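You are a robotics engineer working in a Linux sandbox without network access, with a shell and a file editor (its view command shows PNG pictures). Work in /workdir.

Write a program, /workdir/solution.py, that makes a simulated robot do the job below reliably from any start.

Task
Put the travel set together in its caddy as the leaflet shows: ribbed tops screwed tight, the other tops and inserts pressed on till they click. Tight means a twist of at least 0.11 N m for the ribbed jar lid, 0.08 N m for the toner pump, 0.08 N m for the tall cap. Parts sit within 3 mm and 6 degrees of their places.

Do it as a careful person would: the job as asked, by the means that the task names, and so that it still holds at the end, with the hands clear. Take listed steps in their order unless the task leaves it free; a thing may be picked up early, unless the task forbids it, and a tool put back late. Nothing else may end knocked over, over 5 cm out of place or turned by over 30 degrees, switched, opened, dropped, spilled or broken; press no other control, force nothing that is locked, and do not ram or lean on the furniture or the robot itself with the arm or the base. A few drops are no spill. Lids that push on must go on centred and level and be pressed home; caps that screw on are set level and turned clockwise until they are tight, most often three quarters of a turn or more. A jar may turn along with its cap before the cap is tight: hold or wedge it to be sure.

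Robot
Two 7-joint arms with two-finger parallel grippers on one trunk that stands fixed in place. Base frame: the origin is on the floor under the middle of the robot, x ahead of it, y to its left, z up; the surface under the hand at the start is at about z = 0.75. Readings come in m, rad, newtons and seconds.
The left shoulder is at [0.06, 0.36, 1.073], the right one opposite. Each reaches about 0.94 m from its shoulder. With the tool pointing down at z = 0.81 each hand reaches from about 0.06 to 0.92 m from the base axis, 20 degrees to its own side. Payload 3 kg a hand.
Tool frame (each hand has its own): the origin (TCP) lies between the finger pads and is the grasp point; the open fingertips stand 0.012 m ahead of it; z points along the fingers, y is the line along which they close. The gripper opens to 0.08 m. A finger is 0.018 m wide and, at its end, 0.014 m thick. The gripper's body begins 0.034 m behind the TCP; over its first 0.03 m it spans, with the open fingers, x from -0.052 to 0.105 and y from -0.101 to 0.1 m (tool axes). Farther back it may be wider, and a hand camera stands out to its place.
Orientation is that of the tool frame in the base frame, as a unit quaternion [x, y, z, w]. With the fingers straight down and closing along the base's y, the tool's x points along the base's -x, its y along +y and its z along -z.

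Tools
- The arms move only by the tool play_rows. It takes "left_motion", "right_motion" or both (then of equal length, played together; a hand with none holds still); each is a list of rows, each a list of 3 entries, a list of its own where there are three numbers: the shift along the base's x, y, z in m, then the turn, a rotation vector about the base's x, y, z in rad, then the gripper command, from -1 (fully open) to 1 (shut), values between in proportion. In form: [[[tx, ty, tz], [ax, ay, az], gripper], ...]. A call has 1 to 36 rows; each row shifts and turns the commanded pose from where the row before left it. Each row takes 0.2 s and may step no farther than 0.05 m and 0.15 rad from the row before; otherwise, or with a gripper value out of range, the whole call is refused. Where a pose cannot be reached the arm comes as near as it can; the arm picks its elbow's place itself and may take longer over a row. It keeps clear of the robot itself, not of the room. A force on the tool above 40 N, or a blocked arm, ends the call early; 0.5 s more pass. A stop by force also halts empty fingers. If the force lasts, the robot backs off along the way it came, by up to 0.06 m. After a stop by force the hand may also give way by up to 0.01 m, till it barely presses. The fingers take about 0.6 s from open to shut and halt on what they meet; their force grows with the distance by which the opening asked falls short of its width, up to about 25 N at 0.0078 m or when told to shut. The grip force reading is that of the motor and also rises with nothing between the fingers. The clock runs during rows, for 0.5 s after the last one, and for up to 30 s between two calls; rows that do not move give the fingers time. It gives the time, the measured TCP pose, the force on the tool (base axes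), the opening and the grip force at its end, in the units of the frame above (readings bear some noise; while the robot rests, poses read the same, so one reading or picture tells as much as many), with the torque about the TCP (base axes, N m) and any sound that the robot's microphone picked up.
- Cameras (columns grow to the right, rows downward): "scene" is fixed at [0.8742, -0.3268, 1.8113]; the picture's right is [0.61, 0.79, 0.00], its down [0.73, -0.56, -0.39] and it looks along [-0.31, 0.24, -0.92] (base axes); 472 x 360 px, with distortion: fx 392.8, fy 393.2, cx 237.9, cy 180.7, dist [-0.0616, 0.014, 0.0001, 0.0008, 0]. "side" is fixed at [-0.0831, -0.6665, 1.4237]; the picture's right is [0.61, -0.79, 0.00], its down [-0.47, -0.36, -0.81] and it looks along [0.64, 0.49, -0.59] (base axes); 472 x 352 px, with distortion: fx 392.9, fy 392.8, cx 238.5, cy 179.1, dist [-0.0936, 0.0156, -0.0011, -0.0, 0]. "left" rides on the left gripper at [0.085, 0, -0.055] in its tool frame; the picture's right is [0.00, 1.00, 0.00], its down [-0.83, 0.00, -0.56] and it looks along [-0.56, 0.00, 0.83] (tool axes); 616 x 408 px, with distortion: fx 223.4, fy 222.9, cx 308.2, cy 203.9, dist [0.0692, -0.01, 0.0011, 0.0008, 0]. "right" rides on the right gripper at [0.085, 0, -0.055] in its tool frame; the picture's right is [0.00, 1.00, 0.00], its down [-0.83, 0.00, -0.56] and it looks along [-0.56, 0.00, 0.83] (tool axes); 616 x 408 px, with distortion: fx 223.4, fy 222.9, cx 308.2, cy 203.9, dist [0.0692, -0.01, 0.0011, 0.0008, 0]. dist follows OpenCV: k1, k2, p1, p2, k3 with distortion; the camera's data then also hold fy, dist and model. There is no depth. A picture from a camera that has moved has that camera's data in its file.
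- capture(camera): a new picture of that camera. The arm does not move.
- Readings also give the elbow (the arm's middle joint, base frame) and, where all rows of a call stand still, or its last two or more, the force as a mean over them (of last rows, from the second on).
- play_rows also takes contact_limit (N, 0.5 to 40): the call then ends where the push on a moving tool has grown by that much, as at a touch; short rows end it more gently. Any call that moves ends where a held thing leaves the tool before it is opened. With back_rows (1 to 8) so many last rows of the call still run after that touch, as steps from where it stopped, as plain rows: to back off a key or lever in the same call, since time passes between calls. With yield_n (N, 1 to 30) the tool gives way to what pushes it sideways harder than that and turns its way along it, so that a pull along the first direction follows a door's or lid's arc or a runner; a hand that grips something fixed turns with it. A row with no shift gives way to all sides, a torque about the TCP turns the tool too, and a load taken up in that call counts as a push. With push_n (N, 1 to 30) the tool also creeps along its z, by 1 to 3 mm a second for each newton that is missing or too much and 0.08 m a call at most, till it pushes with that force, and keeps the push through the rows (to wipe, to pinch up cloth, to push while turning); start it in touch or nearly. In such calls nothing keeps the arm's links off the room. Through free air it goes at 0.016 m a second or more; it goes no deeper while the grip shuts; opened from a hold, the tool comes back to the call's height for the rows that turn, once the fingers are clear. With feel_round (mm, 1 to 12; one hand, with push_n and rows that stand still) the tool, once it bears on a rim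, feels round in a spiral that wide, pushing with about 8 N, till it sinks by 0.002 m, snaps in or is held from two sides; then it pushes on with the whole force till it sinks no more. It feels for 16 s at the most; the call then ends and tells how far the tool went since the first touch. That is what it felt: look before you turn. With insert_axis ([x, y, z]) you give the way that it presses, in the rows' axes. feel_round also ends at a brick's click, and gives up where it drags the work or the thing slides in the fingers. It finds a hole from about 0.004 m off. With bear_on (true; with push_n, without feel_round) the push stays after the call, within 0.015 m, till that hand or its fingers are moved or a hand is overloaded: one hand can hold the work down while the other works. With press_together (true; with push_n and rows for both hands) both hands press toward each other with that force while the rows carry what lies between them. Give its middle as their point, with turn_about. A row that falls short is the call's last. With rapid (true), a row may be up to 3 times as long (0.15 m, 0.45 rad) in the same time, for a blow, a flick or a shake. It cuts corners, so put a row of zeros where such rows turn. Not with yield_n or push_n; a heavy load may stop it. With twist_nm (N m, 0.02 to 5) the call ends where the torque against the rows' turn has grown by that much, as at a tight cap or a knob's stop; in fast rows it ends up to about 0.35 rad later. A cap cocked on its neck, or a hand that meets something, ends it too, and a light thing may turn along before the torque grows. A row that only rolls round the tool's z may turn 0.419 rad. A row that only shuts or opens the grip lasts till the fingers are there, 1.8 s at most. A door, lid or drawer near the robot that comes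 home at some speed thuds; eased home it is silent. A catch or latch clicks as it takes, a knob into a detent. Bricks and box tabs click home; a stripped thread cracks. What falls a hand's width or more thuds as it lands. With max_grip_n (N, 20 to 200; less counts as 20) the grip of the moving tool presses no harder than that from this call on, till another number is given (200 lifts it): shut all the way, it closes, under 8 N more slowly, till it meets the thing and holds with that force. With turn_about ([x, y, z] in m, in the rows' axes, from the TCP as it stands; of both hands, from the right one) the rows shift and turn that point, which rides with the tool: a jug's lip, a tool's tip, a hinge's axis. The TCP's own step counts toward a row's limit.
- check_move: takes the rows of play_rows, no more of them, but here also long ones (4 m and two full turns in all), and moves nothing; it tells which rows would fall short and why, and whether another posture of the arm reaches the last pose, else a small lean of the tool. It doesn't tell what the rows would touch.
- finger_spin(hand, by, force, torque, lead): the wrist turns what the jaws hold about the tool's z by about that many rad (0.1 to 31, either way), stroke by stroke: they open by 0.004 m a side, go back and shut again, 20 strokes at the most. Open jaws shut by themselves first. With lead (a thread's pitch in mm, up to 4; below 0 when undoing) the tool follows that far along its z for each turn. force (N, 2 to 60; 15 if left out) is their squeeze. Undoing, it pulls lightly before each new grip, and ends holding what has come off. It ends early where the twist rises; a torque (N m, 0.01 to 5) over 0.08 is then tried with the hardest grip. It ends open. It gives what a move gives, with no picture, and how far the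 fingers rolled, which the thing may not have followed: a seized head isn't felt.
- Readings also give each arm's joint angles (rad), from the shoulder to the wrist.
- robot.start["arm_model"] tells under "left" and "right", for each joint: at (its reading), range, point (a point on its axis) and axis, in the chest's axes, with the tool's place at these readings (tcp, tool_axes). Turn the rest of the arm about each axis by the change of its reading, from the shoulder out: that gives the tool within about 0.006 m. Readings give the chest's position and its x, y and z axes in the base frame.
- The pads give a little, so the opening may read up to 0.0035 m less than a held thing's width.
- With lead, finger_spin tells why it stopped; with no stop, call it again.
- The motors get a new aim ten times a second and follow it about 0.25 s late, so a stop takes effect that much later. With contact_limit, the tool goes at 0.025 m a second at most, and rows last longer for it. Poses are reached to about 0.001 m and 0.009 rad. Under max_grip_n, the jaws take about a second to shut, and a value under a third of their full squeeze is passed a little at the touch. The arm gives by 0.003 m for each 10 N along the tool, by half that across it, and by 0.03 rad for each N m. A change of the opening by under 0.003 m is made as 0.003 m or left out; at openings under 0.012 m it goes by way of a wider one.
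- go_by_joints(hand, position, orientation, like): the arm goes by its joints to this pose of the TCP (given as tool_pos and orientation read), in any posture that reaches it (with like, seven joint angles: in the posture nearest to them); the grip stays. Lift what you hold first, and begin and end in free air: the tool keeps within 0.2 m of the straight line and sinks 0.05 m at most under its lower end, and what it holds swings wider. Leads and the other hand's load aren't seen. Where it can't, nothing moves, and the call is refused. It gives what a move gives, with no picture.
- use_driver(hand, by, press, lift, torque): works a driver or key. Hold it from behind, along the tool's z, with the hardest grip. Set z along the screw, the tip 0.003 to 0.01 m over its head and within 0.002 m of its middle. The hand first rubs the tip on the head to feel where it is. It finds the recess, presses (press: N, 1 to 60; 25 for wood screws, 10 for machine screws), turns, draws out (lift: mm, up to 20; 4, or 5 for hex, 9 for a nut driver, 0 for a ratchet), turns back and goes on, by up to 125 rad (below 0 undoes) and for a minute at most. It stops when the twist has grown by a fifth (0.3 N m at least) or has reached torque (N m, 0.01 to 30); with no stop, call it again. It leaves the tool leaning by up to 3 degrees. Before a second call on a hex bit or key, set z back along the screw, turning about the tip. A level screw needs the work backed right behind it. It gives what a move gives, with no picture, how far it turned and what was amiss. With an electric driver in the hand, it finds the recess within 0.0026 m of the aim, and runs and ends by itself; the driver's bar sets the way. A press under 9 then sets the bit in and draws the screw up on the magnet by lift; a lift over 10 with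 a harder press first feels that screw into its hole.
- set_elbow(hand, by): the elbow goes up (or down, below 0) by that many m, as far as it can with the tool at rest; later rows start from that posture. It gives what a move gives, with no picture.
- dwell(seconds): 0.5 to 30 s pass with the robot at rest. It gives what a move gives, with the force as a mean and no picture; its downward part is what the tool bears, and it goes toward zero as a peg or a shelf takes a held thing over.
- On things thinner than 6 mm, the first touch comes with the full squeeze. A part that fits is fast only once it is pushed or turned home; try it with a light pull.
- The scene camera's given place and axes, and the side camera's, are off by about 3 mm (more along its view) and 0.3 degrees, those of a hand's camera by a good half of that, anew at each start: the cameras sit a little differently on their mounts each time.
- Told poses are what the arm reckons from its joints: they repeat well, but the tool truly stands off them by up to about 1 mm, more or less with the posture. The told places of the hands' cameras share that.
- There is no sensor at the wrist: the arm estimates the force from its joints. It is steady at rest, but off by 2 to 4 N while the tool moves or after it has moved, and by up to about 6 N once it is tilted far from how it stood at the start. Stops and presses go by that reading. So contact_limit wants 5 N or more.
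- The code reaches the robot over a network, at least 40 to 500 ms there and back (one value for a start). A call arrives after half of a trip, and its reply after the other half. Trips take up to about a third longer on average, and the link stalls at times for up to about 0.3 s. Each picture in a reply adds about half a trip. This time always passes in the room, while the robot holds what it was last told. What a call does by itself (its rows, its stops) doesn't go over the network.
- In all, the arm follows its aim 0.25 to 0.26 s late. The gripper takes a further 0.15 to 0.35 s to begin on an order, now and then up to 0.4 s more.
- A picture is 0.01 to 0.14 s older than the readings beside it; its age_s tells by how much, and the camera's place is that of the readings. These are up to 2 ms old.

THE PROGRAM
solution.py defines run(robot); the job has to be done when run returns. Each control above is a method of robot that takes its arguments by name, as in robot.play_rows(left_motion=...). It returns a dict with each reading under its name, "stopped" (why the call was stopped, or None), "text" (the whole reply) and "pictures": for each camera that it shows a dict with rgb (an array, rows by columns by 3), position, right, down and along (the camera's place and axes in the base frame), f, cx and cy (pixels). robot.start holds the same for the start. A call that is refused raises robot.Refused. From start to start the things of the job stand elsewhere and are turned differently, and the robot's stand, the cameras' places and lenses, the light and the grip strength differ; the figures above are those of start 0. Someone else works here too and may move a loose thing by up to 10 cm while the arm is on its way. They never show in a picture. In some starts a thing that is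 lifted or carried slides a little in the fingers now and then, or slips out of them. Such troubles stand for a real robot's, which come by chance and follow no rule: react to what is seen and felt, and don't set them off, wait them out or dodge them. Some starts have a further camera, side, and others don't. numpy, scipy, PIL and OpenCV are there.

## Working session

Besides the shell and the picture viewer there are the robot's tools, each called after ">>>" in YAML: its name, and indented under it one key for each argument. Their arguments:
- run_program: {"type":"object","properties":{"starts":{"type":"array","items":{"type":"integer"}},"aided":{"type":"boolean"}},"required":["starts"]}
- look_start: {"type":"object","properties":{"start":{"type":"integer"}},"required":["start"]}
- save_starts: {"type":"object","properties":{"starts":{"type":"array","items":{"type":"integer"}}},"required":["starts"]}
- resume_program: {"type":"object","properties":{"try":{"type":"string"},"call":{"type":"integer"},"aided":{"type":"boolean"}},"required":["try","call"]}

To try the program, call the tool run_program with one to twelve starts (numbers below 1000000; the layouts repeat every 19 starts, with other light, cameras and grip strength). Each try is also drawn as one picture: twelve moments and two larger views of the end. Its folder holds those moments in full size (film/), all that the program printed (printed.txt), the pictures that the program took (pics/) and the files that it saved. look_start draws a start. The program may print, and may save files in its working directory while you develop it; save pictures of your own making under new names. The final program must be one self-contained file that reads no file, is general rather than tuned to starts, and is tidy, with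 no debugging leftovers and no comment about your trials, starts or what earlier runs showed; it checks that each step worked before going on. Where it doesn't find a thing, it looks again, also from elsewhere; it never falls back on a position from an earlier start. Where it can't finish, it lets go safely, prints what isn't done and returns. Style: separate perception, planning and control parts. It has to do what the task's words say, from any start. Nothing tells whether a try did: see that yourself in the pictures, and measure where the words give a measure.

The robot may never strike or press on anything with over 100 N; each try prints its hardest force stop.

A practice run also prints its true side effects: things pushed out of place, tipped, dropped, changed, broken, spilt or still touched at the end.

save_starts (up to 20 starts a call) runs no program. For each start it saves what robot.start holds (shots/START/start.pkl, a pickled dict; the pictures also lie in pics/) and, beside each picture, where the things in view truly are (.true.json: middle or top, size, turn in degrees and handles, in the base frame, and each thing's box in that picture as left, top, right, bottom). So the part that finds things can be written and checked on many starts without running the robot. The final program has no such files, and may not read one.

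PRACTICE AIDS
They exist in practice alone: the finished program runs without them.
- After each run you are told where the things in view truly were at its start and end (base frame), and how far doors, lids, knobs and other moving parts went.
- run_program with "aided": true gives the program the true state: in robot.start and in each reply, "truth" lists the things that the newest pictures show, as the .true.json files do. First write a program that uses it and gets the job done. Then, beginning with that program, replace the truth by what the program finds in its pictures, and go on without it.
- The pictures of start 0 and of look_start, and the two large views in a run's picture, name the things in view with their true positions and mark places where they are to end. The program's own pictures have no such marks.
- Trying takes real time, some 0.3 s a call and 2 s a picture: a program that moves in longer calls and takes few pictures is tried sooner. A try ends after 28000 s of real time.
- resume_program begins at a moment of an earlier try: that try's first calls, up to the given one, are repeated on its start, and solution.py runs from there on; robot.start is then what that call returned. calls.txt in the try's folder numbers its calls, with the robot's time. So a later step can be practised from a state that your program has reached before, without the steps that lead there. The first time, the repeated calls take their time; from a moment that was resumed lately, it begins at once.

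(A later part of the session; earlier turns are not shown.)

```bash
cd /workdir; cat src/a_geometry.py src/b1_shapes.py src/b2_parts.py src/b3_gripper.py
```

```text
"""Puts the travel set together in its caddy.

The file has five parts: geometry, the models of the parts, perception, planning and control.
Poses are 4 x 4 matrices in the base frame. A part's origin is the middle of its foot and its z axis points to its top.
"""
import copy
import itertools
from dataclasses import dataclass, field
from functools import cached_property

import cv2
import numpy as np
from scipy.spatial.transform import Rotation

cv2.setNumThreads(1)

# ======================================================================================================================
# Geometry
# ======================================================================================================================

MM = 1e-3
DEG = np.pi / 180
UP = np.array([0.0, 0.0, 1.0])
HANDS = ("left", "right")


def unit(v):
    v = np.asarray(v, float)
    return v / np.maximum(np.linalg.norm(v, axis=-1, keepdims=True), 1e-12)


def turn(rotvec):
    return Rotation.from_rotvec(rotvec).as_matrix()


def rotvec_of(R):
    return Rotation.from_matrix(R).as_rotvec()


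def pose(R=None, p=(0, 0, 0)):
    T = np.eye(4)
    if R is not None:
        T[:3, :3] = R
    T[:3, 3] = p
    return T


def inverse(T):
    return pose(T[:3, :3].T, -T[:3, :3].T @ T[:3, 3])


def apply(T, points):
    return np.asarray(points, float) @ T[:3, :3].T + T[:3, 3]


def shifted(T, by):
    return pose(T[:3, :3], T[:3, 3] + by)


def raised(T, by):
    return shifted(T, by * UP)


def turned_about(T, rotvec, pivot):
    R = turn(rotvec)
    return pose(R @ T[:3, :3], R @ (T[:3, 3] - pivot) + pivot)


def swing(a, b):
    """The smallest rotation vector that takes direction a to direction b."""
    axis = np.cross(a, b)
    if np.linalg.norm(axis) < 1e-9 and np.dot(a, b) < 0:
        return np.pi * unit(np.cross(a, [0.3, 0.5, 0.8]))
    return unit(axis) * np.arctan2(np.linalg.norm(axis), np.dot(a, b))


def angle_between(a, b):
    return float(np.arccos(np.clip(np.dot(unit(a), unit(b)), -1, 1)))


def heading(v):
    return float(np.arctan2(v[1], v[0]))


def level(angle):
    return np.array([np.cos(angle), np.sin(angle), 0.0])


def wrapped(angle, period=2 * np.pi):
    return (angle + period / 2) % period - period / 2


def pointing_down(yaw=0.0, lean=0.0):
    """Tool axes with the fingers down. At yaw 0 the camera looks away from the robot; lean lowers its gaze."""
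    return turn(yaw * UP) @ turn([0, lean, 0]) @ np.diag([-1.0, 1.0, -1.0])


def blend(A, B, t):
    """The pose a fraction t of the way from A to B."""
    return pose(turn(t * rotvec_of(B[:3, :3] @ A[:3, :3].T)) @ A[:3, :3], A[:3, 3] + t * (B[:3, 3] - A[:3, 3]))


def box_distance(points, low, high):
    """Signed distance of points to an axis-parallel box."""
    d = np.maximum(low - points, points - high)
    return np.linalg.norm(np.maximum(d, 0), axis=-1) + np.minimum(d.max(-1), 0)


# ======================================================================================================================
# Models of the parts
# ======================================================================================================================


class Lathe:
    """A profile of (radius, height) in mm, swept round the z axis, or round a rectangular core for a square body.

    The profile runs from the underside up the outside to the top. A hollow lathe only lends its rims as edges.
    """

    CELL = 0.25 * MM
    BORDER = 6 * MM

    def __init__(self, profile, core=(0, 0), centre=(0, 0), hollow=False):
        self.profile = np.array(profile, float) * MM
        self.core, self.centre, self.hollow = np.array(core) * MM, np.array(centre) * MM, hollow
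        steps = np.diff(self.profile, axis=0)
        self.lengths = np.linalg.norm(steps, axis=1)
        self.normals = unit(np.c_[steps[:, 1], -steps[:, 0]])
        self.radius = self.profile[:, 0].max()
        self._field = None

    def perimeter(self, radius, spacing):
        """Points on the core and outward directions, about evenly spaced round a section of that radius."""
        count = max(3, int(round(np.pi / 2 * radius / spacing)))
        bases, ways = [], []
        for quarter in range(4):
            angles = (quarter + (np.arange(count) + 0.5) / count) * np.pi / 2
            arc = np.c_[np.cos(angles), np.sin(angles)]
            corner, following = self.core * np.sign(arc[0]), self.core * np.sign([-arc[0, 1], arc[0, 0]])
            flat = int(round(np.linalg.norm(following - corner) / spacing))
            bases += [np.tile(corner, (count, 1)), corner + np.outer((np.arange(flat) + 0.5) / max(flat, 1), following - corner)]
            ways += [arc, np.tile(level((quarter + 1) * np.pi / 2)[:2], (flat, 1))]
        return np.vstack(bases) + self.centre, np.vstack(ways)

    def distance(self, points):
        """Signed distance of points to the solid."""
        low = self.profile[:, 1].min() - self.BORDER
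        if self._field is None:
            r, z = np.meshgrid(np.arange(0, self.radius + self.BORDER, self.CELL),
                               np.arange(low, self.profile[:, 1].max() + self.BORDER, self.CELL), indexing="ij")
            outline = (np.vstack([self.profile, self.profile[::-1] * [-1, 1]]) / MM).astype(np.float32)
            inside = [cv2.pointPolygonTest(outline, (a, b), True) for a, b in zip(r.ravel() / MM, z.ravel() / MM)]
            self._field = -MM * np.array(inside, np.float32).reshape(r.shape)
        x = np.maximum(np.abs(points[..., 0] - self.centre[0]) - self.core[0], 0)
        y = np.maximum(np.abs(points[..., 1] - self.centre[1]) - self.core[1], 0)
        i, j = np.sqrt(x * x + y * y) / self.CELL, (points[..., 2] - low) / self.CELL
        ci, cj = np.minimum(i, self._field.shape[0] - 1), np.clip(j, 0, self._field.shape[1] - 1)
        return self._field[(ci + 0.5).astype(int), (cj + 0.5).astype(int)] + np.hypot(i - ci, j - cj) * self.CELL

    def surface(self, spacing):
        """Points on the surface, their normals and the area that each stands for."""
        points, normals, areas = [], [], []
        for a, b, normal, length in zip(self.profile[:-1], self.profile[1:], self.normals, self.lengths):
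            rows = max(1, int(round(length / spacing)))
            for r, z in a + np.outer((np.arange(rows) + 0.5) / rows, b - a):
                bases, ways = self.perimeter(r, spacing)
                points.append(np.c_[bases + r * ways, np.full(len(ways), z)])
                normals.append(np.c_[normal[0] * ways, np.full(len(ways), normal[1])])
                areas.append(np.full(len(ways), (2 * np.pi * r + 4 * self.core.sum()) * length / rows / len(ways)))
        if self.core.all():
            counts = np.ceil(2 * self.core / spacing).astype(int)
            face = (np.array(list(np.ndindex(*counts))) + 0.5) / counts * 2 * self.core - self.core
            for (_, z), way in ((self.profile[0], -UP), (self.profile[-1], UP)):
                points.append(np.c_[face, np.full(len(face), z)])
                normals.append(np.tile(way, (len(face), 1)))
                areas.append(np.full(len(face), 4 * self.core.prod() / len(face)))
        return np.vstack(points), np.vstack(normals), np.concatenate(areas)

    def filled(self):
        """The lathe with its bores closed."""
        heights = self.profile[:, 1]
        first, last = np.flatnonzero(heights == heights.min())[-1], heights.argmax()
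        wall = [point for point in self.profile[first:last + 1] if point[0] > 0]
        return Lathe(np.array([(0, heights.min()), *wall, (0, heights.max())]) / MM, self.core / MM)

    def rims(self, spacing):
        """For the points round each corner of the profile: place, tangent, normals of both faces, convex, sharp."""
        rows = []
        for (r, z), before, after in zip(self.profile[1:-1], self.normals[:-1], self.normals[1:]):
            bases, ways = self.perimeter(r, spacing)
            ones = np.ones(len(ways))
            sharp = before @ after < 0.6 or (min(abs(before[1]), abs(after[1])) < 0.2 and before @ after < 0.8)
            rows.append(np.c_[bases + r * ways, z * ones, -ways[:, 1], ways[:, 0], 0 * ones,
                              before[0] * ways, before[1] * ones, after[0] * ways, after[1] * ones,
                              (before[0] * after[1] > before[1] * after[0]) * ones, sharp * ones])
        return np.vstack(rows)

    def limbs(self, eye, spacing):
        """Place, tangent and normal of points where the sight from the eye grazes the outer wall."""
        rows = []
        for a, b, (out, up), length in zip(self.profile[:-1], self.profile[1:], self.normals, self.lengths):
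            if out < 0.1 or self.hollow:
                continue
            count = max(1, int(round(length / spacing)))
            line = a + np.outer((np.arange(count) + 0.5) / count, b - a)
            for side in (-1, 1):
                base, way = self.centre, None
                for _ in range(3 if self.core.any() else 1):
                    sight = eye[:2] - base
                    cosine = (out * a[0] - up * (eye[2] - a[1])) / (out * np.hypot(*sight) + 1e-9)
                    way = level(heading(sight) + side * np.arccos(cosine))[:2] if abs(cosine) < 1 else None
                    if way is None:
                        break
                    base = self.centre + self.core * np.sign(way)
                if way is not None:
                    rows.append(np.c_[base + line[:, :1] * way, line[:, 1],
                                      np.tile([*(-up * way), out, *(out * way), up], (count, 1))])
        return rows


class Shape:
    """A body made of lathes. Its paint lists materials, each with the height in mm up to which it reaches."""

    def __init__(self, *lathes, paint, spacing=2.5 * MM):
        self.lathes, self.paint, self.spacing = lathes, paint, spacing
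        self.solids = [lathe for lathe in lathes if not lathe.hollow]
        self.height = max(lathe.profile[:, 1].max() for lathe in self.solids)
        self.half_width = max(lathe.radius + lathe.core.max() for lathe in self.solids)
        self.radius = max(lathe.radius + np.linalg.norm(lathe.core) for lathe in self.solids)
        self.square = self.solids[0].core.any()
        self.middle = np.array([0, 0, self.height / 2])
        self.reach = np.hypot(self.radius, self.height / 2)
        self.rims = np.vstack([lathe.rims(spacing) for lathe in lathes])
        self.points, self.normals, self.areas, self.coats = self.skin(1.6 * spacing)
        self.heart = self.areas @ self.points / self.areas.sum()
        self.cloud = np.vstack([self.rims[self.rims[:, 12] > 0, :3], self.points])

    def skin(self, spacing):
        """Points on the outside, with their normals, the areas that they stand for and their places in the paint."""
        filled = [lathe.filled() for lathe in self.solids]
        points, normals, areas = map(np.concatenate, zip(*(lathe.surface(spacing) for lathe in filled)))
        outer = np.min([lathe.distance(points + 0.8 * MM * normals) for lathe in filled], axis=0) > 0.3 * MM
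        coats = np.searchsorted([top for _, top in self.paint[:-1]], points[outer, 2] / MM)
        return points[outer], normals[outer], areas[outer], coats

    @cached_property
    def sparse_skin(self):
        return self.skin(np.sqrt(self.areas.sum() / (150 if self.reach < 0.1 else 500)))

    def distance(self, points):
        return np.min([lathe.distance(points) for lathe in self.solids], axis=0)

    def hides(self, points, eye, margin=-0.2 * MM, step=1.0 * MM, skip=0.8 * MM):
        """Which points the body hides from the eye (all in its own frame)."""
        ways = unit(eye - points)
        along = ((self.middle - points) * ways).sum(1)
        spare = (self.reach + 2 * MM) ** 2 - ((self.middle - points) ** 2).sum(1) + along ** 2
        half = np.sqrt(np.maximum(spare, 0))
        near = np.flatnonzero((spare > 0) & (along + half > skip))
        hidden = np.zeros(len(points), bool)
        if len(near):
            first = np.maximum(along - half, skip)[near, None]
            fractions = np.linspace(0, 1, int(np.clip(1.5 * self.reach / step, 8, 40))) ** 1.5
            reach = first + ((along + half)[near, None] - first) * fractions
            hidden[near] = (self.distance(points[near, None] + reach[..., None] * ways[near, None]) < margin).any(1)
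        return hidden

    def edges(self, eye):
        """The edges seen from the eye: places, tangents, outward normals, and which are outlines, not creases."""
        place, tangent, before, after = (self.rims[:, i:i + 3] for i in (0, 3, 6, 9))
        sight = eye - place
        faces_before, faces_after = (before * sight).sum(1) > 0, (after * sight).sum(1) > 0
        outline = (faces_before != faces_after) & (self.rims[:, 12] > 0)
        crease = (self.rims[:, 13] > 0) & (self.rims[:, 12] > 0) & faces_before & faces_after
        keep = outline | crease
        rows = np.vstack([np.c_[place, tangent, unit(before + after)][keep]]
                         + [limb for lathe in self.lathes for limb in lathe.limbs(eye, self.spacing)])
        is_outline = np.r_[outline[keep], np.ones(len(rows) - keep.sum(), bool)]
        seen = ~self.hides(rows[:, :3], eye)
        return rows[seen, :3], rows[seen, 3:6], rows[seen, 6:], is_outline[seen]


def cap(radius, height, bore, depth, bevel, dome=0.0):
    """A cap that is open below, with a bevelled and perhaps domed top."""
    crown = [(0.5 * radius, height - 0.25 * dome)] if dome else []
    return Lathe([(0, depth), (bore, depth), (bore, 0), (radius, 0), (radius, height - dome - bevel),
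                  (radius - bevel, height - dome), *crown, (0, height)])


def body(half, corner, height, foot, shoulder):
    """A square body with rounded corners and a bevelled foot and shoulder; without a corner, a round one."""
    corner = corner or half
    return Lathe([(0, 0), (corner - foot, 0), (corner, foot), (corner, height - shoulder), (corner - shoulder, height),
                  (0, height)], core=(half - corner, half - corner))


def tube(foot, top, radius, bore, floor):
    return Lathe([(0, foot), (radius, foot), (radius, top), (bore, top), (bore, floor), (0, floor)])


def steps(*sections):
    """Cylinders on top of each other, each given by its radius and the height of its top."""
    feet = [0] + [top for _, top in sections]
    return Lathe([(0, 0), *((r, z) for (r, top), foot in zip(sections, feet) for z in (foot, top)), (0, feet[-1])])


def well(name, radius, flat=0):
    return Lathe([(radius + 3, 22.4), (radius, 22.4), (radius, 6)], (flat, flat), WELLS[name], hollow=True)


def painted(material, *lathes, **more):
    return Shape(*lathes, paint=[(material, None)], **more)


TABLE = 0.75
MAT = 0.756
WELL_FLOOR = 6 * MM
WELLS = {"toner bottle": (-68, 34), "roller bottle": (0, 34), "talc shaker": (68, 34),
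         "square jar": (-68, -34), "lip balm": (0, -34), "brush handle": (68, -34)}

SHAPES = {
    "caddy": painted("cream", Lathe([(0, 0), (3.5, 0), (3.6, 21.8), (0, 22.4)], core=(101, 64)),
                     well("toner bottle", 9.1, 9.5), well("roller bottle", 18.3), well("talc shaker", 19.7),
                     well("square jar", 11.8, 12.9), well("lip balm", 10.7), well("brush handle", 12.7), spacing=4 * MM),
    "leaflet": painted("paper", Lathe([(0, 0), (1, 0), (1, 298), (0, 298)], core=(0.01, 208)), spacing=10 * MM),
    "basket": Shape(Lathe([(0, 0), (29, 0), (40, 62.2), (0, 64)], core=(125, 91.9)), paint=[("wicker", 60), ("wares", None)],
                    spacing=10 * MM),
    "mat": painted("mat", Lathe([(0, 0), (1, 0), (1, 6), (0, 6)], core=(118.2, 133.3)), spacing=8 * MM),
    "pump stand": painted("mat", tube(0, 61, 13.3, 5.8, 5)),
    "square jar": painted("maroon", body(23.6, 10.9, 31.9, 0.9, 0.5), tube(28, 40.7, 19.5, 16.9, 33)),
    "toner bottle": painted("teal", body(17.4, 7.1, 71.5, 0.8, 0.3), tube(70, 83.6, 9.1, 7.2, 75)),
    "jar lid": painted("pink", cap(23.8, 23, 21, 20, 0.3, 0.3)),
    "talc shaker": painted("navy", body(18.9, 0, 55.4, 0.6, 2.6), tube(54, 65.2, 15.3, 13.5, 59)),
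    "roller bottle": painted("orange", body(17.2, 0, 55.4, 0.9, 0.3), tube(52, 64.6, 13.1, 11.1, 57)),
    "tall cap": painted("peach", cap(17.2, 37, 15, 33, 1.9, 1.1)),
    "talc cap": painted("sky", cap(18.7, 21.3, 16.3, 19, 0.8, 1)),
    "cream refill": Shape(body(16.4, 0, 46.8, 1.6, 0.3), paint=[("white", 46), ("pink", None)]),
    "brush handle": painted("green", body(11.8, 0, 45.5, 0.5, 0.8), tube(43, 53.8, 2.5, 0.1, 50)),
    "brush head": Shape(steps((15.9, 8.5), (13.6, 12.5), (12.1, 24.1)), paint=[("green", 14), ("bristle", None)]),
    "lip balm": Shape(body(9.7, 0, 32.2, 0.9, 0.8), steps((8.1, 43.9), (6.7, 49)), paint=[("yellow", 46), ("wax", None)]),
    "toner pump": painted("white", steps((1.8, 44.7), (4.3, 57.9), (13.6, 74.1), (10.8, 79.6), (2.2, 89))),
    "sifter": painted("cream", steps((12.8, 5.3), (15.9, 14.7))),
    "balm cap": painted("yellow", cap(10.2, 23, 8.8, 20, 0.6), spacing=2 * MM),
    "pump button": painted("teal", cap(8.8, 14.5, 2.7, 9, 0.6, 0.6), spacing=2 * MM),
    "roller ball": painted("white", Lathe([(10 * np.sin(a).round(6), 10 - 10 * np.cos(a)) for a in np.linspace(0, np.pi, 15)]),
                           spacing=2 * MM),
    "ball holder": painted("grey", steps((10.3, 10)), tube(7.3, 19.7, 12.9, 10.5, 12), spacing=2 * MM),
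    "wide cover": Shape(cap(15.8, 25.2, 14.6, 20, 0.4), paint=[("haze", 22), ("frost", None)]),
    "narrow cover": Shape(cap(13, 24.7, 12.1, 22, 0.4), paint=[("haze", 24), ("frost", None)]),
}


def gripper_boxes(opening):
    """Lower and upper corners of boxes that make up a gripper, in its tool frame; the two fingertips come first."""
    half = opening / MM / 2
    finger = [(-9, half, -7, 9, half + 14, 12), (-10, half + 7, -20, 10, half + 22, -7), (-11, half + 3, -34, 11, half + 27, -20)]
    boxes = [box for x0, y0, z0, x1, y1, z1 in finger for box in ((x0, y0, z0, x1, y1, z1), (x0, -y1, z0, x1, -y0, z1))]
    boxes += [(-21, -101, -105, 21, 101, -34), (-32, -32, -107, 32, 32, -60), (-52, -17, -80, -21, 17, -43),
              (75, -16, -82, 110, 16, -48), (30, -16, -100, 100, 16, -72)]
    return np.array(boxes, float).reshape(-1, 2, 3) * MM
```

```bash
cd /workdir; cat src/b4_colours.py src/c1_camera.py src/c2_fit.py
```

```text
# The look of each material as one or two clouds of tones (redness, blueness, brightness), all in hundredths:
# their middle, their spreads, and the correlations red-blue, red-bright and blue-bright.
MATERIALS = {
    "bristle": [(1, -11, 500, 3, 3, 23, 24, 33, 45)],
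    "cream": [(9, -27, 431, 7, 8, 24, -88, -22, 35), (5, -20, 513, 2, 3, 19, -39, -24, 37)],
    "frost": [(2, -12, 492, 5, 6, 13, -88, -35, 37), (-6, -5, 496, 2, 2, 14, -17, 19, -1)],
    "green": [(-31, -42, 392, 8, 11, 23, -45, 29, -2), (-26, -38, 460, 10, 11, 23, 92, 55, 54)],
    "grey": [(16, -26, 417, 7, 12, 39, -89, -60, 53), (-3, -3, 444, 3, 3, 40, -40, 31, -2)],
    "haze": [(6, -16, 480, 6, 8, 19, -92, -56, 55), (-8, -3, 463, 3, 3, 12, -66, 20, -12)],
    "maroon": [(61, 4, 423, 15, 4, 45, 47, -74, -36)],
    "mat": [(1, -2, 448, 6, 6, 23, -6, -18, 2), (-14, 3, 465, 2, 2, 17, -11, -5, 11)],
    "navy": [(-34, 27, 403, 10, 7, 37, -87, 58, -58)],
    "orange": [(90, -85, 326, 10, 16, 24, 52, -75, -62), (58, -56, 426, 8, 12, 30, -85, -37, 21)],
    "paper": [(11, -25, 464, 10, 9, 22, -17, 3, -9), (4, -12, 511, 2, 2, 17, -34, -21, 36)],
    "peach": [(38, -44, 426, 6, 8, 25, -89, 36, -27), (35, -44, 492, 5, 7, 20, -82, -55, 46)],
    "pink": [(37, -2, 430, 5, 4, 23, -61, 47, -15), (31, -1, 511, 6, 2, 17, 21, -37, -1)],
    "sky": [(-21, 16, 491, 3, 3, 31, -65, 49, -35)],
    "teal": [(-65, -4, 404, 18, 4, 38, -38, 42, 3)],
    "wares": [(2, -12, 487, 3, 4, 50, -46, -57, 50), (13, 23, 497, 7, 16, 26, 95, -63, -62)],
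    "wax": [(7, -26, 519, 4, 7, 23, -78, -57, 68)],
    "white": [(1, -10, 462, 4, 4, 23, -70, 26, -26), (1, -9, 519, 2, 3, 21, -34, 3, 19)],
    "wicker": [(16, -25, 384, 5, 9, 38, -68, -78, 65)],
    "wood": [(37, -93, 411, 3, 14, 31, -65, -3, 14), (37, -90, 449, 3, 13, 16, -56, -26, 17)],
    "yellow": [(19, -94, 415, 5, 21, 23, -82, -2, 1), (16, -86, 490, 3, 23, 19, -73, -49, 42)],
}
# ======================================================================================================================
# Perception
# ======================================================================================================================

CAMERA_MOUNT = pose(turn([0, -0.5972, 0]) @ turn([0, 0, np.pi / 2]), [0.085, 0, -0.055])


class View:
    """One picture of a hand's camera, with the pose of the tool when it was taken."""

    def __init__(self, picture, hand, opening, mount=CAMERA_MOUNT):
        self.rgb = picture["rgb"]
        self.hand, self.opening = hand, opening
        u, _, v = np.linalg.svd(np.array([picture["right"], picture["down"], picture["along"]], float).T)
        self.tool = pose(u @ v, picture["position"]) @ inverse(CAMERA_MOUNT)
        self.mount = mount
        self.focal = np.array([picture["f"], picture.get("fy", picture["f"])])
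        self.centre = np.array([picture["cx"], picture["cy"]])
        self.distortion = np.array(picture.get("dist", np.zeros(5)), float)
        self.gain = np.ones(3, np.float32)

    @cached_property
    def image(self):
        return self.rgb.astype(np.float32)

    @cached_property
    def tones(self):
        """Redness, blueness and brightness of each pixel, on a logarithmic scale."""
        logs = cv2.log(cv2.GaussianBlur(self.image, (3, 3), 0.6) * self.gain + 8)
        return cv2.transform(logs, np.array([[1, -1, 0], [0, -1, 1], [1 / 3, 1 / 3, 1 / 3]]))

    @property
    def camera(self):
        return self.tool @ self.mount

    @property
    def eye(self):
        return self.camera[:3, 3]

    def pixels(self, local):
        """Pixels of points given in the camera's frame; points far outside the view come out far outside, too."""
        depth = np.maximum(local[..., 2], 1e-3)
        x, y = local[..., 0] / depth, local[..., 1] / depth
        k1, k2, p1, p2, k3 = self.distortion
        r2 = np.minimum(x * x + y * y, 3.0)
        radial = 1 + r2 * (k1 + r2 * (k2 + r2 * k3))
        bent = [x * radial + 2 * p1 * x * y + p2 * (r2 + 2 * x * x), y * radial + p1 * (r2 + 2 * y * y) + 2 * p2 * x * y]
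        return np.clip(np.stack(bent, -1) * self.focal + self.centre, -3e3, 3e3)

    def project(self, points):
        return self.pixels(apply(inverse(self.camera), points))

    def rays(self, pixels):
        matrix = np.array([[self.focal[0], 0, self.centre[0]], [0, self.focal[1], self.centre[1]], [0, 0, 1]])
        flat = cv2.undistortPointsIter(np.asarray(pixels, float).reshape(-1, 1, 2), matrix, self.distortion, None, None,
                                       (cv2.TERM_CRITERIA_COUNT, 20, 0)).reshape(-1, 2)
        return unit(np.c_[flat, np.ones(len(flat))] @ self.camera[:3, :3].T)

    def framed(self, pixels, border=3):
        rows, columns = self.rgb.shape[:2]
        u, v = pixels[..., 0], pixels[..., 1]
        return (u > border) & (u < columns - border) & (v > border + 3) & (v < rows - border)


def sample(image, pixels):
    """The image's values at the pixels, interpolated."""
    flat = pixels.reshape(-1, 2).astype(np.float32)
    spare = -len(flat) % 256
    grid = np.vstack([flat, np.zeros((spare + 256 * (len(flat) == 0), 2), np.float32)]).reshape(-1, 256, 2)
    values = cv2.remap(image, grid, None, cv2.INTER_LINEAR, borderMode=cv2.BORDER_REPLICATE)
    return values.reshape((-1,) + image.shape[2:])[:len(flat)].reshape(pixels.shape[:-1] + image.shape[2:])


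def edge_profiles(image, pixels, normals, reach):
    """Offsets along the normals, the pixels there, and the relative contrast of an edge at each."""
    offsets = np.arange(-reach - 1, reach + 1.01, 0.5)
    lines = pixels[:, None] + offsets[:, None] * normals[:, None]
    aside = (normals[:, ::-1] * [1, -1])[:, None]
    values = (sample(image, lines - aside) + sample(image, lines) + sample(image, lines + aside)) / 3
    slope = values[:, 4:] + values[:, 3:-1] - values[:, 1:-3] - values[:, :-4]
    scale = values.mean(1, keepdims=True)
    scale = 0.5 * scale + 0.5 * scale.mean(2, keepdims=True) + 12
    return offsets[2:-2], lines[:, 2:-2], np.sqrt(((slope / scale) ** 2).mean(2)) / 3


def edge_peaks(offsets, contrast):
    """The contrast where it has a local peak (else 0), and the peaks' offsets to a fraction of a pixel."""
    left, middle, right = contrast[:, :-2], contrast[:, 1:-1], contrast[:, 2:]
    peak = (middle >= left) & (middle > right)
    shift = 0.25 * (right - left) / np.maximum(2 * middle - left - right, 1e-6)
    return np.where(peak, middle, 0), offsets[1:-1] + np.where(peak, shift, 0)




@dataclass
class Fit:
    """A fitted pose, the share of the expected edges that were found there, and the number of edge points in view."""

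    pose: np.ndarray
    support: float = 0.0
    points: int = 0
    spread: np.ndarray = None
    fill: float = 0.0
    worth: float = 0.0


def behind_fingers(view, points, margin=1.5 * MM):
    """Which points the view's own gripper hides."""
    to_tool = inverse(view.tool)
    eye, local = view.mount[:3, 3], apply(to_tool, points)
    boxes = gripper_boxes(view.opening)[:7] + margin * np.array([-1, 1])[:, None]
    with np.errstate(divide="ignore", invalid="ignore"):
        crossings = (boxes[None] - eye) / (local - eye)[:, None, None]
    enter, leave = crossings.min(2).max(2), crossings.max(2).min(2)
    return ((enter < leave) & (leave > 0) & (enter < 1)).any(1)


def in_sight(view, points, others=(), margin=1.0 * MM):
    """Which points are in the picture and hidden neither by the gripper nor by the other (shape, pose) pairs."""
    seen = view.framed(view.project(points)) & ~behind_fingers(view, points)
    if seen.any():
        middle = points[seen].mean(0)
        size, way = np.linalg.norm(points[seen] - middle, axis=1).max(), view.eye - middle
        for shape, T in others:
            offset = apply(T, shape.middle) - middle
            if np.linalg.norm(offset - np.clip(offset @ way / (way @ way), 0, 1) * way) < size + shape.reach:
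                back = inverse(T)
                seen[seen] = ~shape.hides(apply(back, points[seen]), apply(back, view.eye), margin, skip=2 * margin + MM)
    return seen


def visible_edges(shape, T, view, others):
    places, tangents, _, outline = shape.edges(apply(inverse(T), view.eye))
    seen = in_sight(view, apply(T, places), others) if others is not None else slice(None)
    return places[seen], tangents[seen], outline[seen]


def match_edges(view, points, tangents, reach):
    """For points on edges of a model: how far off the picture's edge is, its contrast, and how the distance changes
    as the points move (pixels per m), with the length in pixels that each point stands for."""
    pixels = view.project(points)
    slopes = (view.project(points[:, None] + 1e-4 * np.eye(3)) - pixels[:, None]) / 1e-4
    along = np.einsum("ni,nij->nj", tangents, slopes)
    across = unit(along)[:, ::-1] * [1, -1]
    offsets, _, contrast = edge_profiles(view.image, pixels, across, reach)
    peaks, at = edge_peaks(offsets, contrast)
    best = (np.minimum(peaks, 0.25) * np.exp(-(at / reach) ** 2)).argmax(1)[:, None]
    gap, contrast = np.take_along_axis(at, best, 1)[:, 0], np.take_along_axis(peaks, best, 1)[:, 0]
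    return gap, contrast, np.einsum("nij,nj->ni", slopes, across), np.linalg.norm(along, axis=1)


def stiffness(shift, tilt, axes=np.eye(3)):
    """How firmly a fit is tied to its prior pose, given the expected errors along and about the axes."""
    frame = np.kron(np.eye(2), axes)
    return frame @ np.diag(1 / np.r_[np.ones(3) * shift, np.ones(3) * tilt] ** 2) @ frame.T


def fit_pose(shape, prior, views, tie, others=(), reaches=(6, 4, 3, 2, 2), start=None, pivot=None):
    """Moves a shape until its edges lie on those in the pictures. The tie holds its pivot (its foot) near the prior."""
    T = prior if start is None else start
    pivot = np.zeros(3) if pivot is None else pivot
    for step, reach in enumerate(reaches):
        if step % 3 == 0:
            edges = [(view, *visible_edges(shape, T, view, others)[:2]) for view in views]
            edges = [edge for edge in edges if len(edge[1]) > 5]
            if not edges:
                return Fit(T)
        centre, rows = apply(T, pivot), []
        for view, places, tangents in edges:
            points = apply(T, places)
            gap, contrast, slope, length = match_edges(view, points, tangents @ T[:3, :3].T, reach)
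            rows.append(np.c_[gap, contrast, np.minimum(length * shape.spacing / 4, 1), slope, np.cross(points - centre, slope)])
        rows = np.vstack(rows)
        gap, found, share, J = rows[:, 0], np.clip(rows[:, 1] / 0.05 - 0.3, 0, 1), rows[:, 2], rows[:, 3:]
        error = np.r_[apply(prior, pivot) - centre, rotvec_of(prior[:3, :3] @ T[:3, :3].T)]
        move, scale = np.zeros(6), 0.3 * reach
        for _ in range(4):
            weights = share * found / (1 + ((gap - J @ move) / scale) ** 2) ** 2 / (2 * scale) ** 2
            information = (J.T * weights) @ J + tie
            move = np.linalg.solve(information, (J.T * weights) @ gap + tie @ error)
        T = shifted(turned_about(T, move[3:], centre), move[:3])
    close = np.exp(-0.5 * ((gap - J @ move) / 0.8) ** 2)
    return Fit(T, float((share * found * close).sum() / share.sum()), len(gap), np.sqrt(np.diag(np.linalg.inv(information))))


class PadEdges:
    """The straight edges of the two finger pads that the hand's own camera sees, in the tool frame."""

    spacing = 1.0 * MM
    SIZE = (7.5, -4.7, 10.5, 2.0, 10.1, 8.92, -6.2)

    def __init__(self, opening):
        side, rear, tip, inner, outer, link, far = self.SIZE
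        lines = [((side, inner, tip), (side, outer, tip)), ((side, outer, tip), (side, outer, rear)),
                 ((side, link, rear), (-side, link, rear)), ((-side, link, far), (-side, inner, far))]
        places, tangents = [], []
        for (a, b), mirror in itertools.product(np.array(lines) * MM + [0, opening / 2, 0], ([1, 1, 1], [1, -1, 1])):
            places.append(np.linspace(a, b, 12)[2:-2] * mirror)
            tangents.append(np.tile(unit(b - a) * mirror, (8, 1)))
        self.places, self.tangents = np.vstack(places), np.vstack(tangents)

    def edges(self, _eye):
        return self.places, self.tangents, None, np.ones(len(self.places), bool)


def find_mount(views):
    """Where a camera truly sits on its gripper, from pictures with equally open fingers; and how well they fit."""
    view = copy.copy(views[0])
    view.image, view.tool, view.mount = np.mean([v.image for v in views], 0), np.eye(4), CAMERA_MOUNT
    tie, pads = stiffness(3 * MM, [0.002, 0.002, 0.004], CAMERA_MOUNT[:3, :3]), PadEdges(view.opening)
    fits = [fit_pose(pads, np.eye(4), [view], tie, None, (7, 5, 4, 3, 2, 2, 1.5), pose(None, shift), view.eye)
            for shift in [np.zeros(3), *(3 * MM * CAMERA_MOUNT[:3, :2].T), *(-3 * MM * CAMERA_MOUNT[:3, :2].T)]]
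    best = max(fits, key=lambda fit: fit.support)
    return inverse(best.pose) @ CAMERA_MOUNT, best.support
```

```bash
cd /workdir; cat src/c3_search.py src/c4_find.py src/d1_kinematics.py
```

```text
MAT_COLOUR = np.array([88.0, 102.0, 105.0])
STRAY = 0.05


def colour_gain(views):
    """The factors that bring a camera's colours to those of the table of materials, judged by the mat."""
    colours = np.vstack([cv2.blur(view.rgb, (3, 3))[20:260:4, ::4].reshape(-1, 3) for view in views]).astype(float)
    r, g, b = np.log(colours + 4).T
    wood = np.median(g[(r - g > 0.25) & (g - b > 0.6)])
    mat = (b - r > 0.03) & (b - r < 0.5) & (g - r > 0.03) & (np.abs(b - g) < 0.2) & (np.abs(g - wood) < 0.35)
    return (MAT_COLOUR / np.median(colours[mat], 0)).astype(np.float32)


def likeness(tones, material):
    """The density of the material's tones at each pixel's tone."""
    total = 0
    for cloud in np.array(MATERIALS[material]) / 100:
        (a, b, c), spread = cloud[6:], cloud[3:6]
        whiten = np.linalg.inv(np.linalg.cholesky(np.array([[1, a, b], [a, 1, c], [b, c, 1]]) * np.outer(spread, spread)))
        squares = cv2.transform(tones, np.c_[whiten, -whiten @ cloud[:3]]) ** 2
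        fall = 1 + cv2.transform(squares, np.full((1, 3), 0.2))
        total = total + np.float32(0.07 * np.linalg.det(whiten) / len(MATERIALS[material])) / (fall * fall) ** 2
    return total


def raster(area, cell, border=0.0):
    """A grid of places that covers a convex polygon and a border round it, and which of them lie in the polygon."""
    low, high = area.min(0) - border, area.max(0) + border
    grid = np.dstack(np.meshgrid(*map(np.arange, low, high, [cell, cell]), indexing="ij"))
    corners = np.round((area - low) / cell).astype(np.int32)[:, ::-1]
    return grid, cv2.fillConvexPoly(np.zeros(grid.shape[:2], np.uint8), corners, 1) > 0


def around(point, reach, table=None):
    """A rectangle round a point, as far as it is on the table."""
    area = np.asarray(point)[:2] + np.array([[-1, -1], [1, -1], [1, 1], [-1, 1]]) * reach
    if table is not None:
        size, common = cv2.intersectConvexConvex(area.astype(np.float32), table.astype(np.float32))
        return common[:, 0].astype(float) if size > 0 else area
    return area


def by_rays(view, test):
    """A test of the camera's rays, made on a coarse grid and spread over the whole picture."""
    rows, columns = view.rgb.shape[:2]
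    grid = np.dstack(np.meshgrid(np.arange(4, columns, 8), np.arange(4, rows, 8)))
    passed = test(view.rays(grid)).reshape(grid.shape[:2]).astype(np.float32)
    return cv2.resize(passed, (columns, rows), interpolation=cv2.INTER_NEAREST)


def view_depth(view):
    """How far each pixel sees: not at all on the gripper and at the picture's border, else far."""
    depth = 9 * by_rays(view, lambda rays: ~behind_fingers(view, view.eye + rays))
    depth[:4] = depth[-1] = depth[:, 0] = depth[:, -1] = 0
    return depth


def looks_onto(view, table):
    """1 for the pixels whose rays meet the table top, else 0."""
    sides = np.roll(table, -1, 0) - table

    def test(rays):
        offsets = (view.eye + rays * (TABLE - view.eye[2]) / np.minimum(rays[:, 2:], -1e-3))[:, None, :2] - table
        turns = sides[:, 0] * offsets[..., 1] - sides[:, 1] * offsets[..., 0]
        return (turns > 0).all(1) | (turns < 0).all(1)
    return by_rays(view, test)


def find_table(views):
    """The outline of the wooden table top, as far as the pictures show it."""
    grid, _ = raster(around([0.55, 0], np.array([0.6, 0.9])), 6 * MM)
    places, total = np.dstack([grid, np.full(grid.shape[:2], TABLE)]), 0
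    for view in views:
        seen = in_sight(view, places.reshape(-1, 3)).reshape(grid.shape[:2])
        total = total + seen * np.where(likeness(sample(view.tones, view.project(places)), "wood") > 10 * STRAY, 1, -0.3)
    wood = cv2.morphologyEx((total > 0).astype(np.uint8), cv2.MORPH_OPEN, np.ones((5, 5)))
    return cv2.approxPolyDP(cv2.convexHull(grid[wood > 0].astype(np.float32)), 4 * MM, True)[:, 0].astype(float)


class Evidence:
    """What some pictures say about where a thing is, beyond what the table and the known things explain."""

    def __init__(self, views, table, ground=("wood", "mat")):
        self.views = views
        self.ground = [STRAY + sum(likeness(view.tones, material) for material in ground) for view in views]
        self.depth = [view_depth(view) for view in views]
        self.unclaimed = [looks_onto(view, table).astype(np.float32) for view in views]

    def explain(self, shape, T):
        """Takes a known thing into account: it claims the pixels that look like it and hides what is behind it."""
        cloud = apply(T, shape.cloud)
        for view, ground, depth, unclaimed in zip(self.views, self.ground, self.depth, self.unclaimed):
            ahead = (cloud - view.eye) @ view.camera[:3, 2] > 10 * MM
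            if ahead.sum() < 3:
                continue
            outline = cv2.convexHull(np.round(view.project(cloud[ahead])).astype(np.int32))
            inside = cv2.dilate(cv2.fillConvexPoly(np.zeros(depth.shape, np.uint8), outline, 1), np.ones((3, 3))) > 0
            if inside.any():
                own = sum(likeness(view.tones[inside][None], material)[0] for material, _ in shape.paint)
                unclaimed[inside] *= 3 * own < ground[inside]
                away = np.linalg.norm(apply(T, shape.heart) - view.eye) + max(0.0, 2 * (shape.reach - 50 * MM))
                depth[inside] = np.minimum(depth[inside], away + 0.5 * shape.half_width)

    def votes(self, shape):
        """For each view and material of the shape: from -1 (ground) to 1 (that material) for each pixel.

        Stray colours say nothing against a mat, since things stand on it."""
        found = [np.array([likeness(view.tones, material) for material, _ in shape.paint]) for view in self.views]
        if shape is SHAPES["mat"]:
            found = [own + STRAY for own in found]
        return [np.minimum((own - ground) / (own + ground), unclaimed)
                for own, ground, unclaimed in zip(found, self.ground, self.unclaimed)]

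    def lookup(self, k, points):
        """The pixels of points in view k, whether they are in sight, and the unit vectors to its eye."""
        view, depth = self.views[k], self.depth[k]
        pixels = (view.project(points) + 0.5).astype(np.int32)
        u, v = np.clip(pixels[..., 0], 0, depth.shape[1] - 1), np.clip(pixels[..., 1], 0, depth.shape[0] - 1)
        sight = view.eye - points
        away = np.sqrt(np.einsum("...i,...i", sight, sight))
        return u, v, away < depth[v, u], sight / away[..., None]

    def score(self, shape, votes, R, hearts, swell=1.0):
        """For poses given by axes and hearts: the votes summed over the outline's area, and that area in sight.

        Both are means over the views, in units of the shape's mean outline area."""
        points, normals, areas, coats = shape.sparse_skin
        turns = R.transpose(0, 2, 1)
        points, normals = hearts[:, None] + swell * (points - shape.heart) @ turns, normals @ turns
        total, seen = 0, 0
        for k, vote in enumerate(votes):
            u, v, visible, sight = self.lookup(k, points)
            weights = np.maximum(np.einsum("npi,npi->np", normals, sight), 0) * visible * areas
            total, seen = total + (weights * vote[coats, v, u]).sum(1), seen + weights.sum(1)
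        scale = 4 * swell ** 2 / areas.sum() / len(votes)
        return total * scale, seen * scale

    def spots(self, shape, votes, area, heights, count):
        """How strongly and where the shape's colours gather within the area (a convex polygon), the best first."""
        cell = max(4 * MM, shape.half_width / 12)
        grid, within = raster(area, cell, 2 * shape.half_width)
        size = 2 * int(0.7 * shape.half_width / cell) + 1
        best = np.full(grid.shape[:2], -1.0)
        for height in heights:
            total, seen = 0, 0
            for k, vote in enumerate(votes):
                u, v, visible, _ = self.lookup(k, np.dstack([grid, np.full(grid.shape[:2], height)]))
                total, seen = total + vote[:, v, u].max(0) * visible, seen + visible
            mean = total / (seen + 0.25 * len(votes))
            best = np.maximum(best, cv2.blur(mean, (size, size)) - np.maximum(cv2.blur(mean, (3 * size, 3 * size)) + 0.2, 0))
        found, best = [], np.where(within, best, -2)
        while not found or (len(found) < count and best.max() > max(found[0][0] - 0.7, -0.4)):
            peak = np.unravel_index(best.argmax(), best.shape)
            found.append((best[peak], grid[peak]))
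            best[np.linalg.norm(grid - grid[peak], axis=2) < 1.5 * shape.half_width] = -2
        return found


def resting_heights(shape, R):
    """How high the shape's heart is above its lowest point, for each of the axes R."""
    return -(R[:, 2] @ (shape.cloud - shape.heart).T).min(1)


def climb(evidence, shape, votes, R, places, tumbling, random):
    """Improves poses by trial and error, keeping ever fewer of them. Each rests on the table or a mat."""
    places = np.c_[places, np.full(len(places), (TABLE + MAT) / 2)]
    twists = [0.25, 0.25, 0.35] if tumbling else [0, 0, 0.15]
    for keep, trials, reach in ((60, 6, 1.0), (16, 12, 1.0), (10, 14, 0.7), (6, 16, 0.5), (5, 20, 0.3), (4, 20, 0.2), (4, 20, 0.1)):
        n = min(keep, len(R))
        noise = random.normal(size=(n, trials, 6)) * reach * (np.arange(trials) > 0)[:, None]
        R = turn((noise[..., 3:] * twists).reshape(-1, 3)) @ np.repeat(R[:n], trials, 0)
        places = (places[:n, None] + noise[..., :3] * [0.3 * shape.half_width, 0.3 * shape.half_width, 4 * MM]).reshape(-1, 3)
        places[:, 2] = np.clip(places[:, 2], TABLE, MAT)
        scores = evidence.score(shape, votes, R, places + np.outer(resting_heights(shape, R), UP))[0].reshape(n, trials)
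        chosen = (np.arange(n) * trials + scores.argmax(1))[np.argsort(-scores.max(1))]
        R, places = R[chosen], places[chosen]
    hearts = places + np.outer(resting_heights(shape, R), UP)
    return [pose(axes, heart - axes @ shape.heart) for axes, heart in zip(R, hearts)]


LOOSE_ORDER = ("square jar", "toner bottle", "jar lid", "talc shaker", "roller bottle", "tall cap", "talc cap", "cream refill",
               "brush handle", "brush head", "lip balm", "toner pump", "sifter", "balm cap", "pump button", "roller ball",
               "ball holder", "wide cover", "narrow cover")
CONVINCING, PLAIN = 1.4, 2.0
LEAFLET_LEAN = 31 * DEG
STAND_ON_MAT = pose(None, [88 * MM, 101 * MM, 6 * MM])


def tilt_of(T):
    return angle_between(T[:3, 2], UP)


def upright(T, pivot=np.zeros(3)):
    return turned_about(T, swing(T[:3, 2], UP), apply(T, pivot))


def flipped(shape, T):
    return turned_about(T, np.pi * T[:3, 0], apply(T, shape.heart))


def attitudes(shape):
    """A spread of the ways in which a loose part may lean, lie or stand on its head."""
    slender = shape.height > 4 * shape.half_width
    tilts = [(15, 4), (60, 6), (90, 20 if slender else 10), (180, shape.height < 3 * shape.half_width)]
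    spins = [0, 45 * DEG] if shape.square else [0]
    return [turn(way * UP) @ turn([0, tilt * DEG, 0]) @ turn(spin * UP) for tilt, count in tilts
            for way in np.arange(count) * 2 * np.pi / max(count, 1) for spin in spins[:2 if tilt < 30 else 1]]


def floor_under(points, mats, margin=0.0):
    """The height of the table or mat under each point, with the mats taken larger by the margin."""
    half = SHAPES["mat"].solids[0].core + MM + margin
    on_mat = [(np.abs(apply(inverse(mat), points)[..., :2]) < half).all(-1) for mat in mats]
    return np.where(np.any(on_mat, 0), MAT, TABLE)


def unrest(shape, T, mats):
    """How far a pose would have a thing sink into the table or a mat, or float above them."""
    cloud = apply(T, shape.cloud)
    sunk = (floor_under(cloud, mats, -4 * MM) - cloud[:, 2]).max()
    afloat = (cloud[:, 2] - floor_under(cloud, mats, 4 * MM)).min()
    return max(sunk - 2 * MM, afloat - 2 * MM, 0.0)


def judged(evidence, shape, votes, fit):
    """Adds how well the colours fill the fit's outline and stop there, and what the fit is worth in all."""
    R, heart = fit.pose[None, :3, :3], apply(fit.pose, shape.heart)[None]
    (total,), (seen,) = evidence.score(shape, votes, R, heart)
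    (wide_total,), (wide_seen,) = evidence.score(shape, votes, R, heart, 1.5)
    beyond = (wide_total - total) / max(wide_seen - seen, 0.1)
    fit.fill = float(total / max(seen, 0.1) - max(beyond + 0.2, 0))
    fit.worth = fit.fill * min(seen, 1.3) ** 0.5 + 1.5 * fit.support
    return fit


def candidates(evidence, shape, votes, spots, axes, tumbling, random):
    """The few distinct poses near the spots that cover the shape's colours best."""
    places, axes = map(np.array, zip(*itertools.product(spots, axes)))
    found = []
    for T in climb(evidence, shape, votes, axes, places, tumbling, random):
        marks = apply(T, [np.zeros(3), 2 * shape.middle, [shape.radius * shape.square, 0, 0]])
        if all(np.abs(marks - other).max() > 0.25 * shape.half_width for _, other in found):
            found.append((T, marks))
    return [T for T, _ in found[:4]]


def find_standing(shape, evidence, area, yaws, random, lean=0.0):
    """Finds a large thing that stands on the table at about one of the yaws."""
    votes = evidence.votes(shape)
    axes = [turn(yaw * UP) @ turn([0, lean, 0]) for yaw in yaws]
    spots = [spot for _, spot in evidence.spots(shape, votes, area, [TABLE + shape.heart[2] * np.cos(lean)], 3)]
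    poses = [raised(T, TABLE - T[2, 3]) for T in candidates(evidence, shape, votes, spots, axes, False, random)]
    if shape is SHAPES["caddy"]:
        poses += [T @ pose(turn(np.pi * UP)) for T in poses]
    tie = stiffness([10 * MM, 10 * MM, 0.5 * MM], [0.001, 0.001, 0.1])
    fits = [judged(evidence, shape, votes, fit_pose(shape, T, evidence.views, tie, (), (14, 10, 7, 5, 3, 2))) for T in poses]
    return max(fits, key=lambda fit: fit.worth, default=None)


def fit_loose(shape, T, views, others):
    """Fits a loose part; one that all but stands upright is taken to do so."""
    fit = fit_pose(shape, T, views, stiffness(4 * MM, 0.2), others, (5, 4, 3, 3, 2, 2), pivot=shape.heart)
    if tilt_of(fit.pose) < 14 * DEG:
        prior = upright(fit.pose, shape.heart)
        prior[2, 3] = TABLE if abs(prior[2, 3] - TABLE) < 3 * MM else MAT if abs(prior[2, 3] - MAT) < 5 * MM else prior[2, 3]
        tie = stiffness([3 * MM, 3 * MM, 0.7 * MM], [0.002, 0.002, 0.1])
        level_fit = fit_pose(shape, prior, views, tie, others, (3, 2, 2))
        if level_fit.support > fit.support - (0.1 if tilt_of(fit.pose) < 5 * DEG else 0.02):
            return level_fit
    return fit


def find_loose(name, evidence, area, others, mats, random):
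    """Finds a part that stands, leans or lies within the area."""
    shape = SHAPES[name]
    votes = evidence.votes(shape)

    def rated(T):
        fit = judged(evidence, shape, votes, fit_loose(shape, T, evidence.views, others))
        fit.worth -= unrest(shape, fit.pose, mats) / (10 * MM) + 0.2 * (tilt_of(fit.pose) > 105 * DEG)
        return fit

    spins = [turn(spin * DEG * UP) for spin in ([0, 30, 60] if shape.square else [0])]
    fits = []
    for rank, (strength, spot) in enumerate(evidence.spots(shape, votes, area, [TABLE + shape.heart[2], TABLE + shape.half_width], 12)):
        best = max([fit.worth for fit in fits], default=0)
        if best > CONVINCING and (rank > 2 or strength < 0.1):
            break
        here = [rated(T) for T in candidates(evidence, shape, votes, [spot], spins, False, random)[:2]]
        if max(fit.worth for fit in here) < PLAIN:
            here += [rated(T) for T in candidates(evidence, shape, votes, [spot], attitudes(shape), True, random)[:3]]
        fits += here
    best = max(fits, key=lambda fit: fit.worth)
    if tilt_of(best.pose) > 45 * DEG:
        return max(best, rated(flipped(shape, best.pose)), key=lambda fit: fit.worth)
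    return best
class Kinematics:
    """Forward and inverse kinematics of one arm, for many postures at once."""

    REST = np.array([0.0, 0.2, 0.0, 2.0, 0.0, 1.0, -0.785])
    REST_PULL = np.array([0.3, 0.2, 1.0, 0.1, 0.3, 0.1, 0.05])

    def __init__(self, model, chest):
        self.at = np.array(model["at"])
        self.low, self.high = np.array(model["range"]).T
        self.points = apply(chest, model["point"])
        self.axes = unit(np.array(model["axis"]) @ chest[:3, :3].T)
        u, _, v = np.linalg.svd(np.array(model["tool_axes"]).T)
        self.tool = chest @ pose(u @ v, model["tcp"])
        self.skews = np.cross(np.eye(3)[None], self.axes[:, None])

    def forward(self, q):
        """For postures q (n x 7): points on the joints' axes, the axes, the tool's axes and its place."""
        q = np.atleast_2d(q) - self.at
        R, t = np.tile(np.eye(3), (len(q), 1, 1)), np.zeros((len(q), 3))
        points, axes = [], []
        for j, K in enumerate(self.skews):
            points.append(R @ self.points[j] + t)
            axes.append(R @ self.axes[j])
            angle = q[:, j, None, None]
            R = R @ (np.eye(3) + np.sin(angle) * K + (1 - np.cos(angle)) * (K @ K))
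            t = points[-1] - R @ self.points[j]
        return np.stack(points, 1), np.stack(axes, 1), R @ self.tool[:3, :3], R @ self.tool[:3, 3] + t

    def solve(self, goals, seeds, settle=True, rounds=40):
        """Postures near the seeds that reach the goals, and which of them do.

        With settle they also move toward a relaxed posture; without it they change as little as they can, as the
        arm's own controller does.
        """
        q = np.array(np.atleast_2d(seeds), float)
        goals = np.broadcast_to(goals, (len(q), 4, 4))
        for i in range(rounds + 1):
            points, axes, R, p = self.forward(q)
            error = np.c_[goals[:, :3, 3] - p, 0.3 * rotvec_of(goals[:, :3, :3] @ R.transpose(0, 2, 1))]
            size = np.linalg.norm(error, axis=1)
            settling = settle and i < rounds - 6
            if i == rounds or (size.max() < 2e-4 and not settling):
                return q, size < 1e-3
            J = np.concatenate([np.cross(axes, p[:, None] - points), 0.3 * axes], 2).transpose(0, 2, 1)
            damping = (1e-5 + 0.02 * size[:, None, None]) * np.eye(6)
            solver = J.transpose(0, 2, 1) @ np.linalg.inv(J @ J.transpose(0, 2, 1) + damping)
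            free = np.zeros_like(q)
            if settling:
                free = self.REST_PULL * (self.REST - q) * 0.4
                free += 1.5 * (np.maximum(self.low + 0.4 - q, 0) - np.maximum(q - self.high + 0.4, 0))
            step = free + (solver @ (error - (J @ free[..., None])[..., 0])[..., None])[..., 0]
            step /= np.maximum(1, np.abs(step).max(1, keepdims=True) / 0.5)
            q = np.clip(q + step, self.low, self.high)

    def slack(self, q):
        """How far each posture is from its nearest joint limit."""
        return np.minimum(q - self.low, self.high - q).min(-1)

    def postures(self, goal, current):
        """Distinct relaxed postures that reach the goal."""
        seeds = [current]
        for elbow, wrist in itertools.product((-1.0, 0.0, 1.0), (-2.6, -0.8, 1.0)):
            seeds.append([-elbow, -0.3 * abs(elbow), elbow, 2.2, 0.6 * elbow, 1.0, wrist])
        q, reached = self.solve(goal, seeds)
        found = []
        for one in q[reached]:
            if all(np.abs(one - other).max() > 0.3 for other in found):
                found.append(one)
        return found
```

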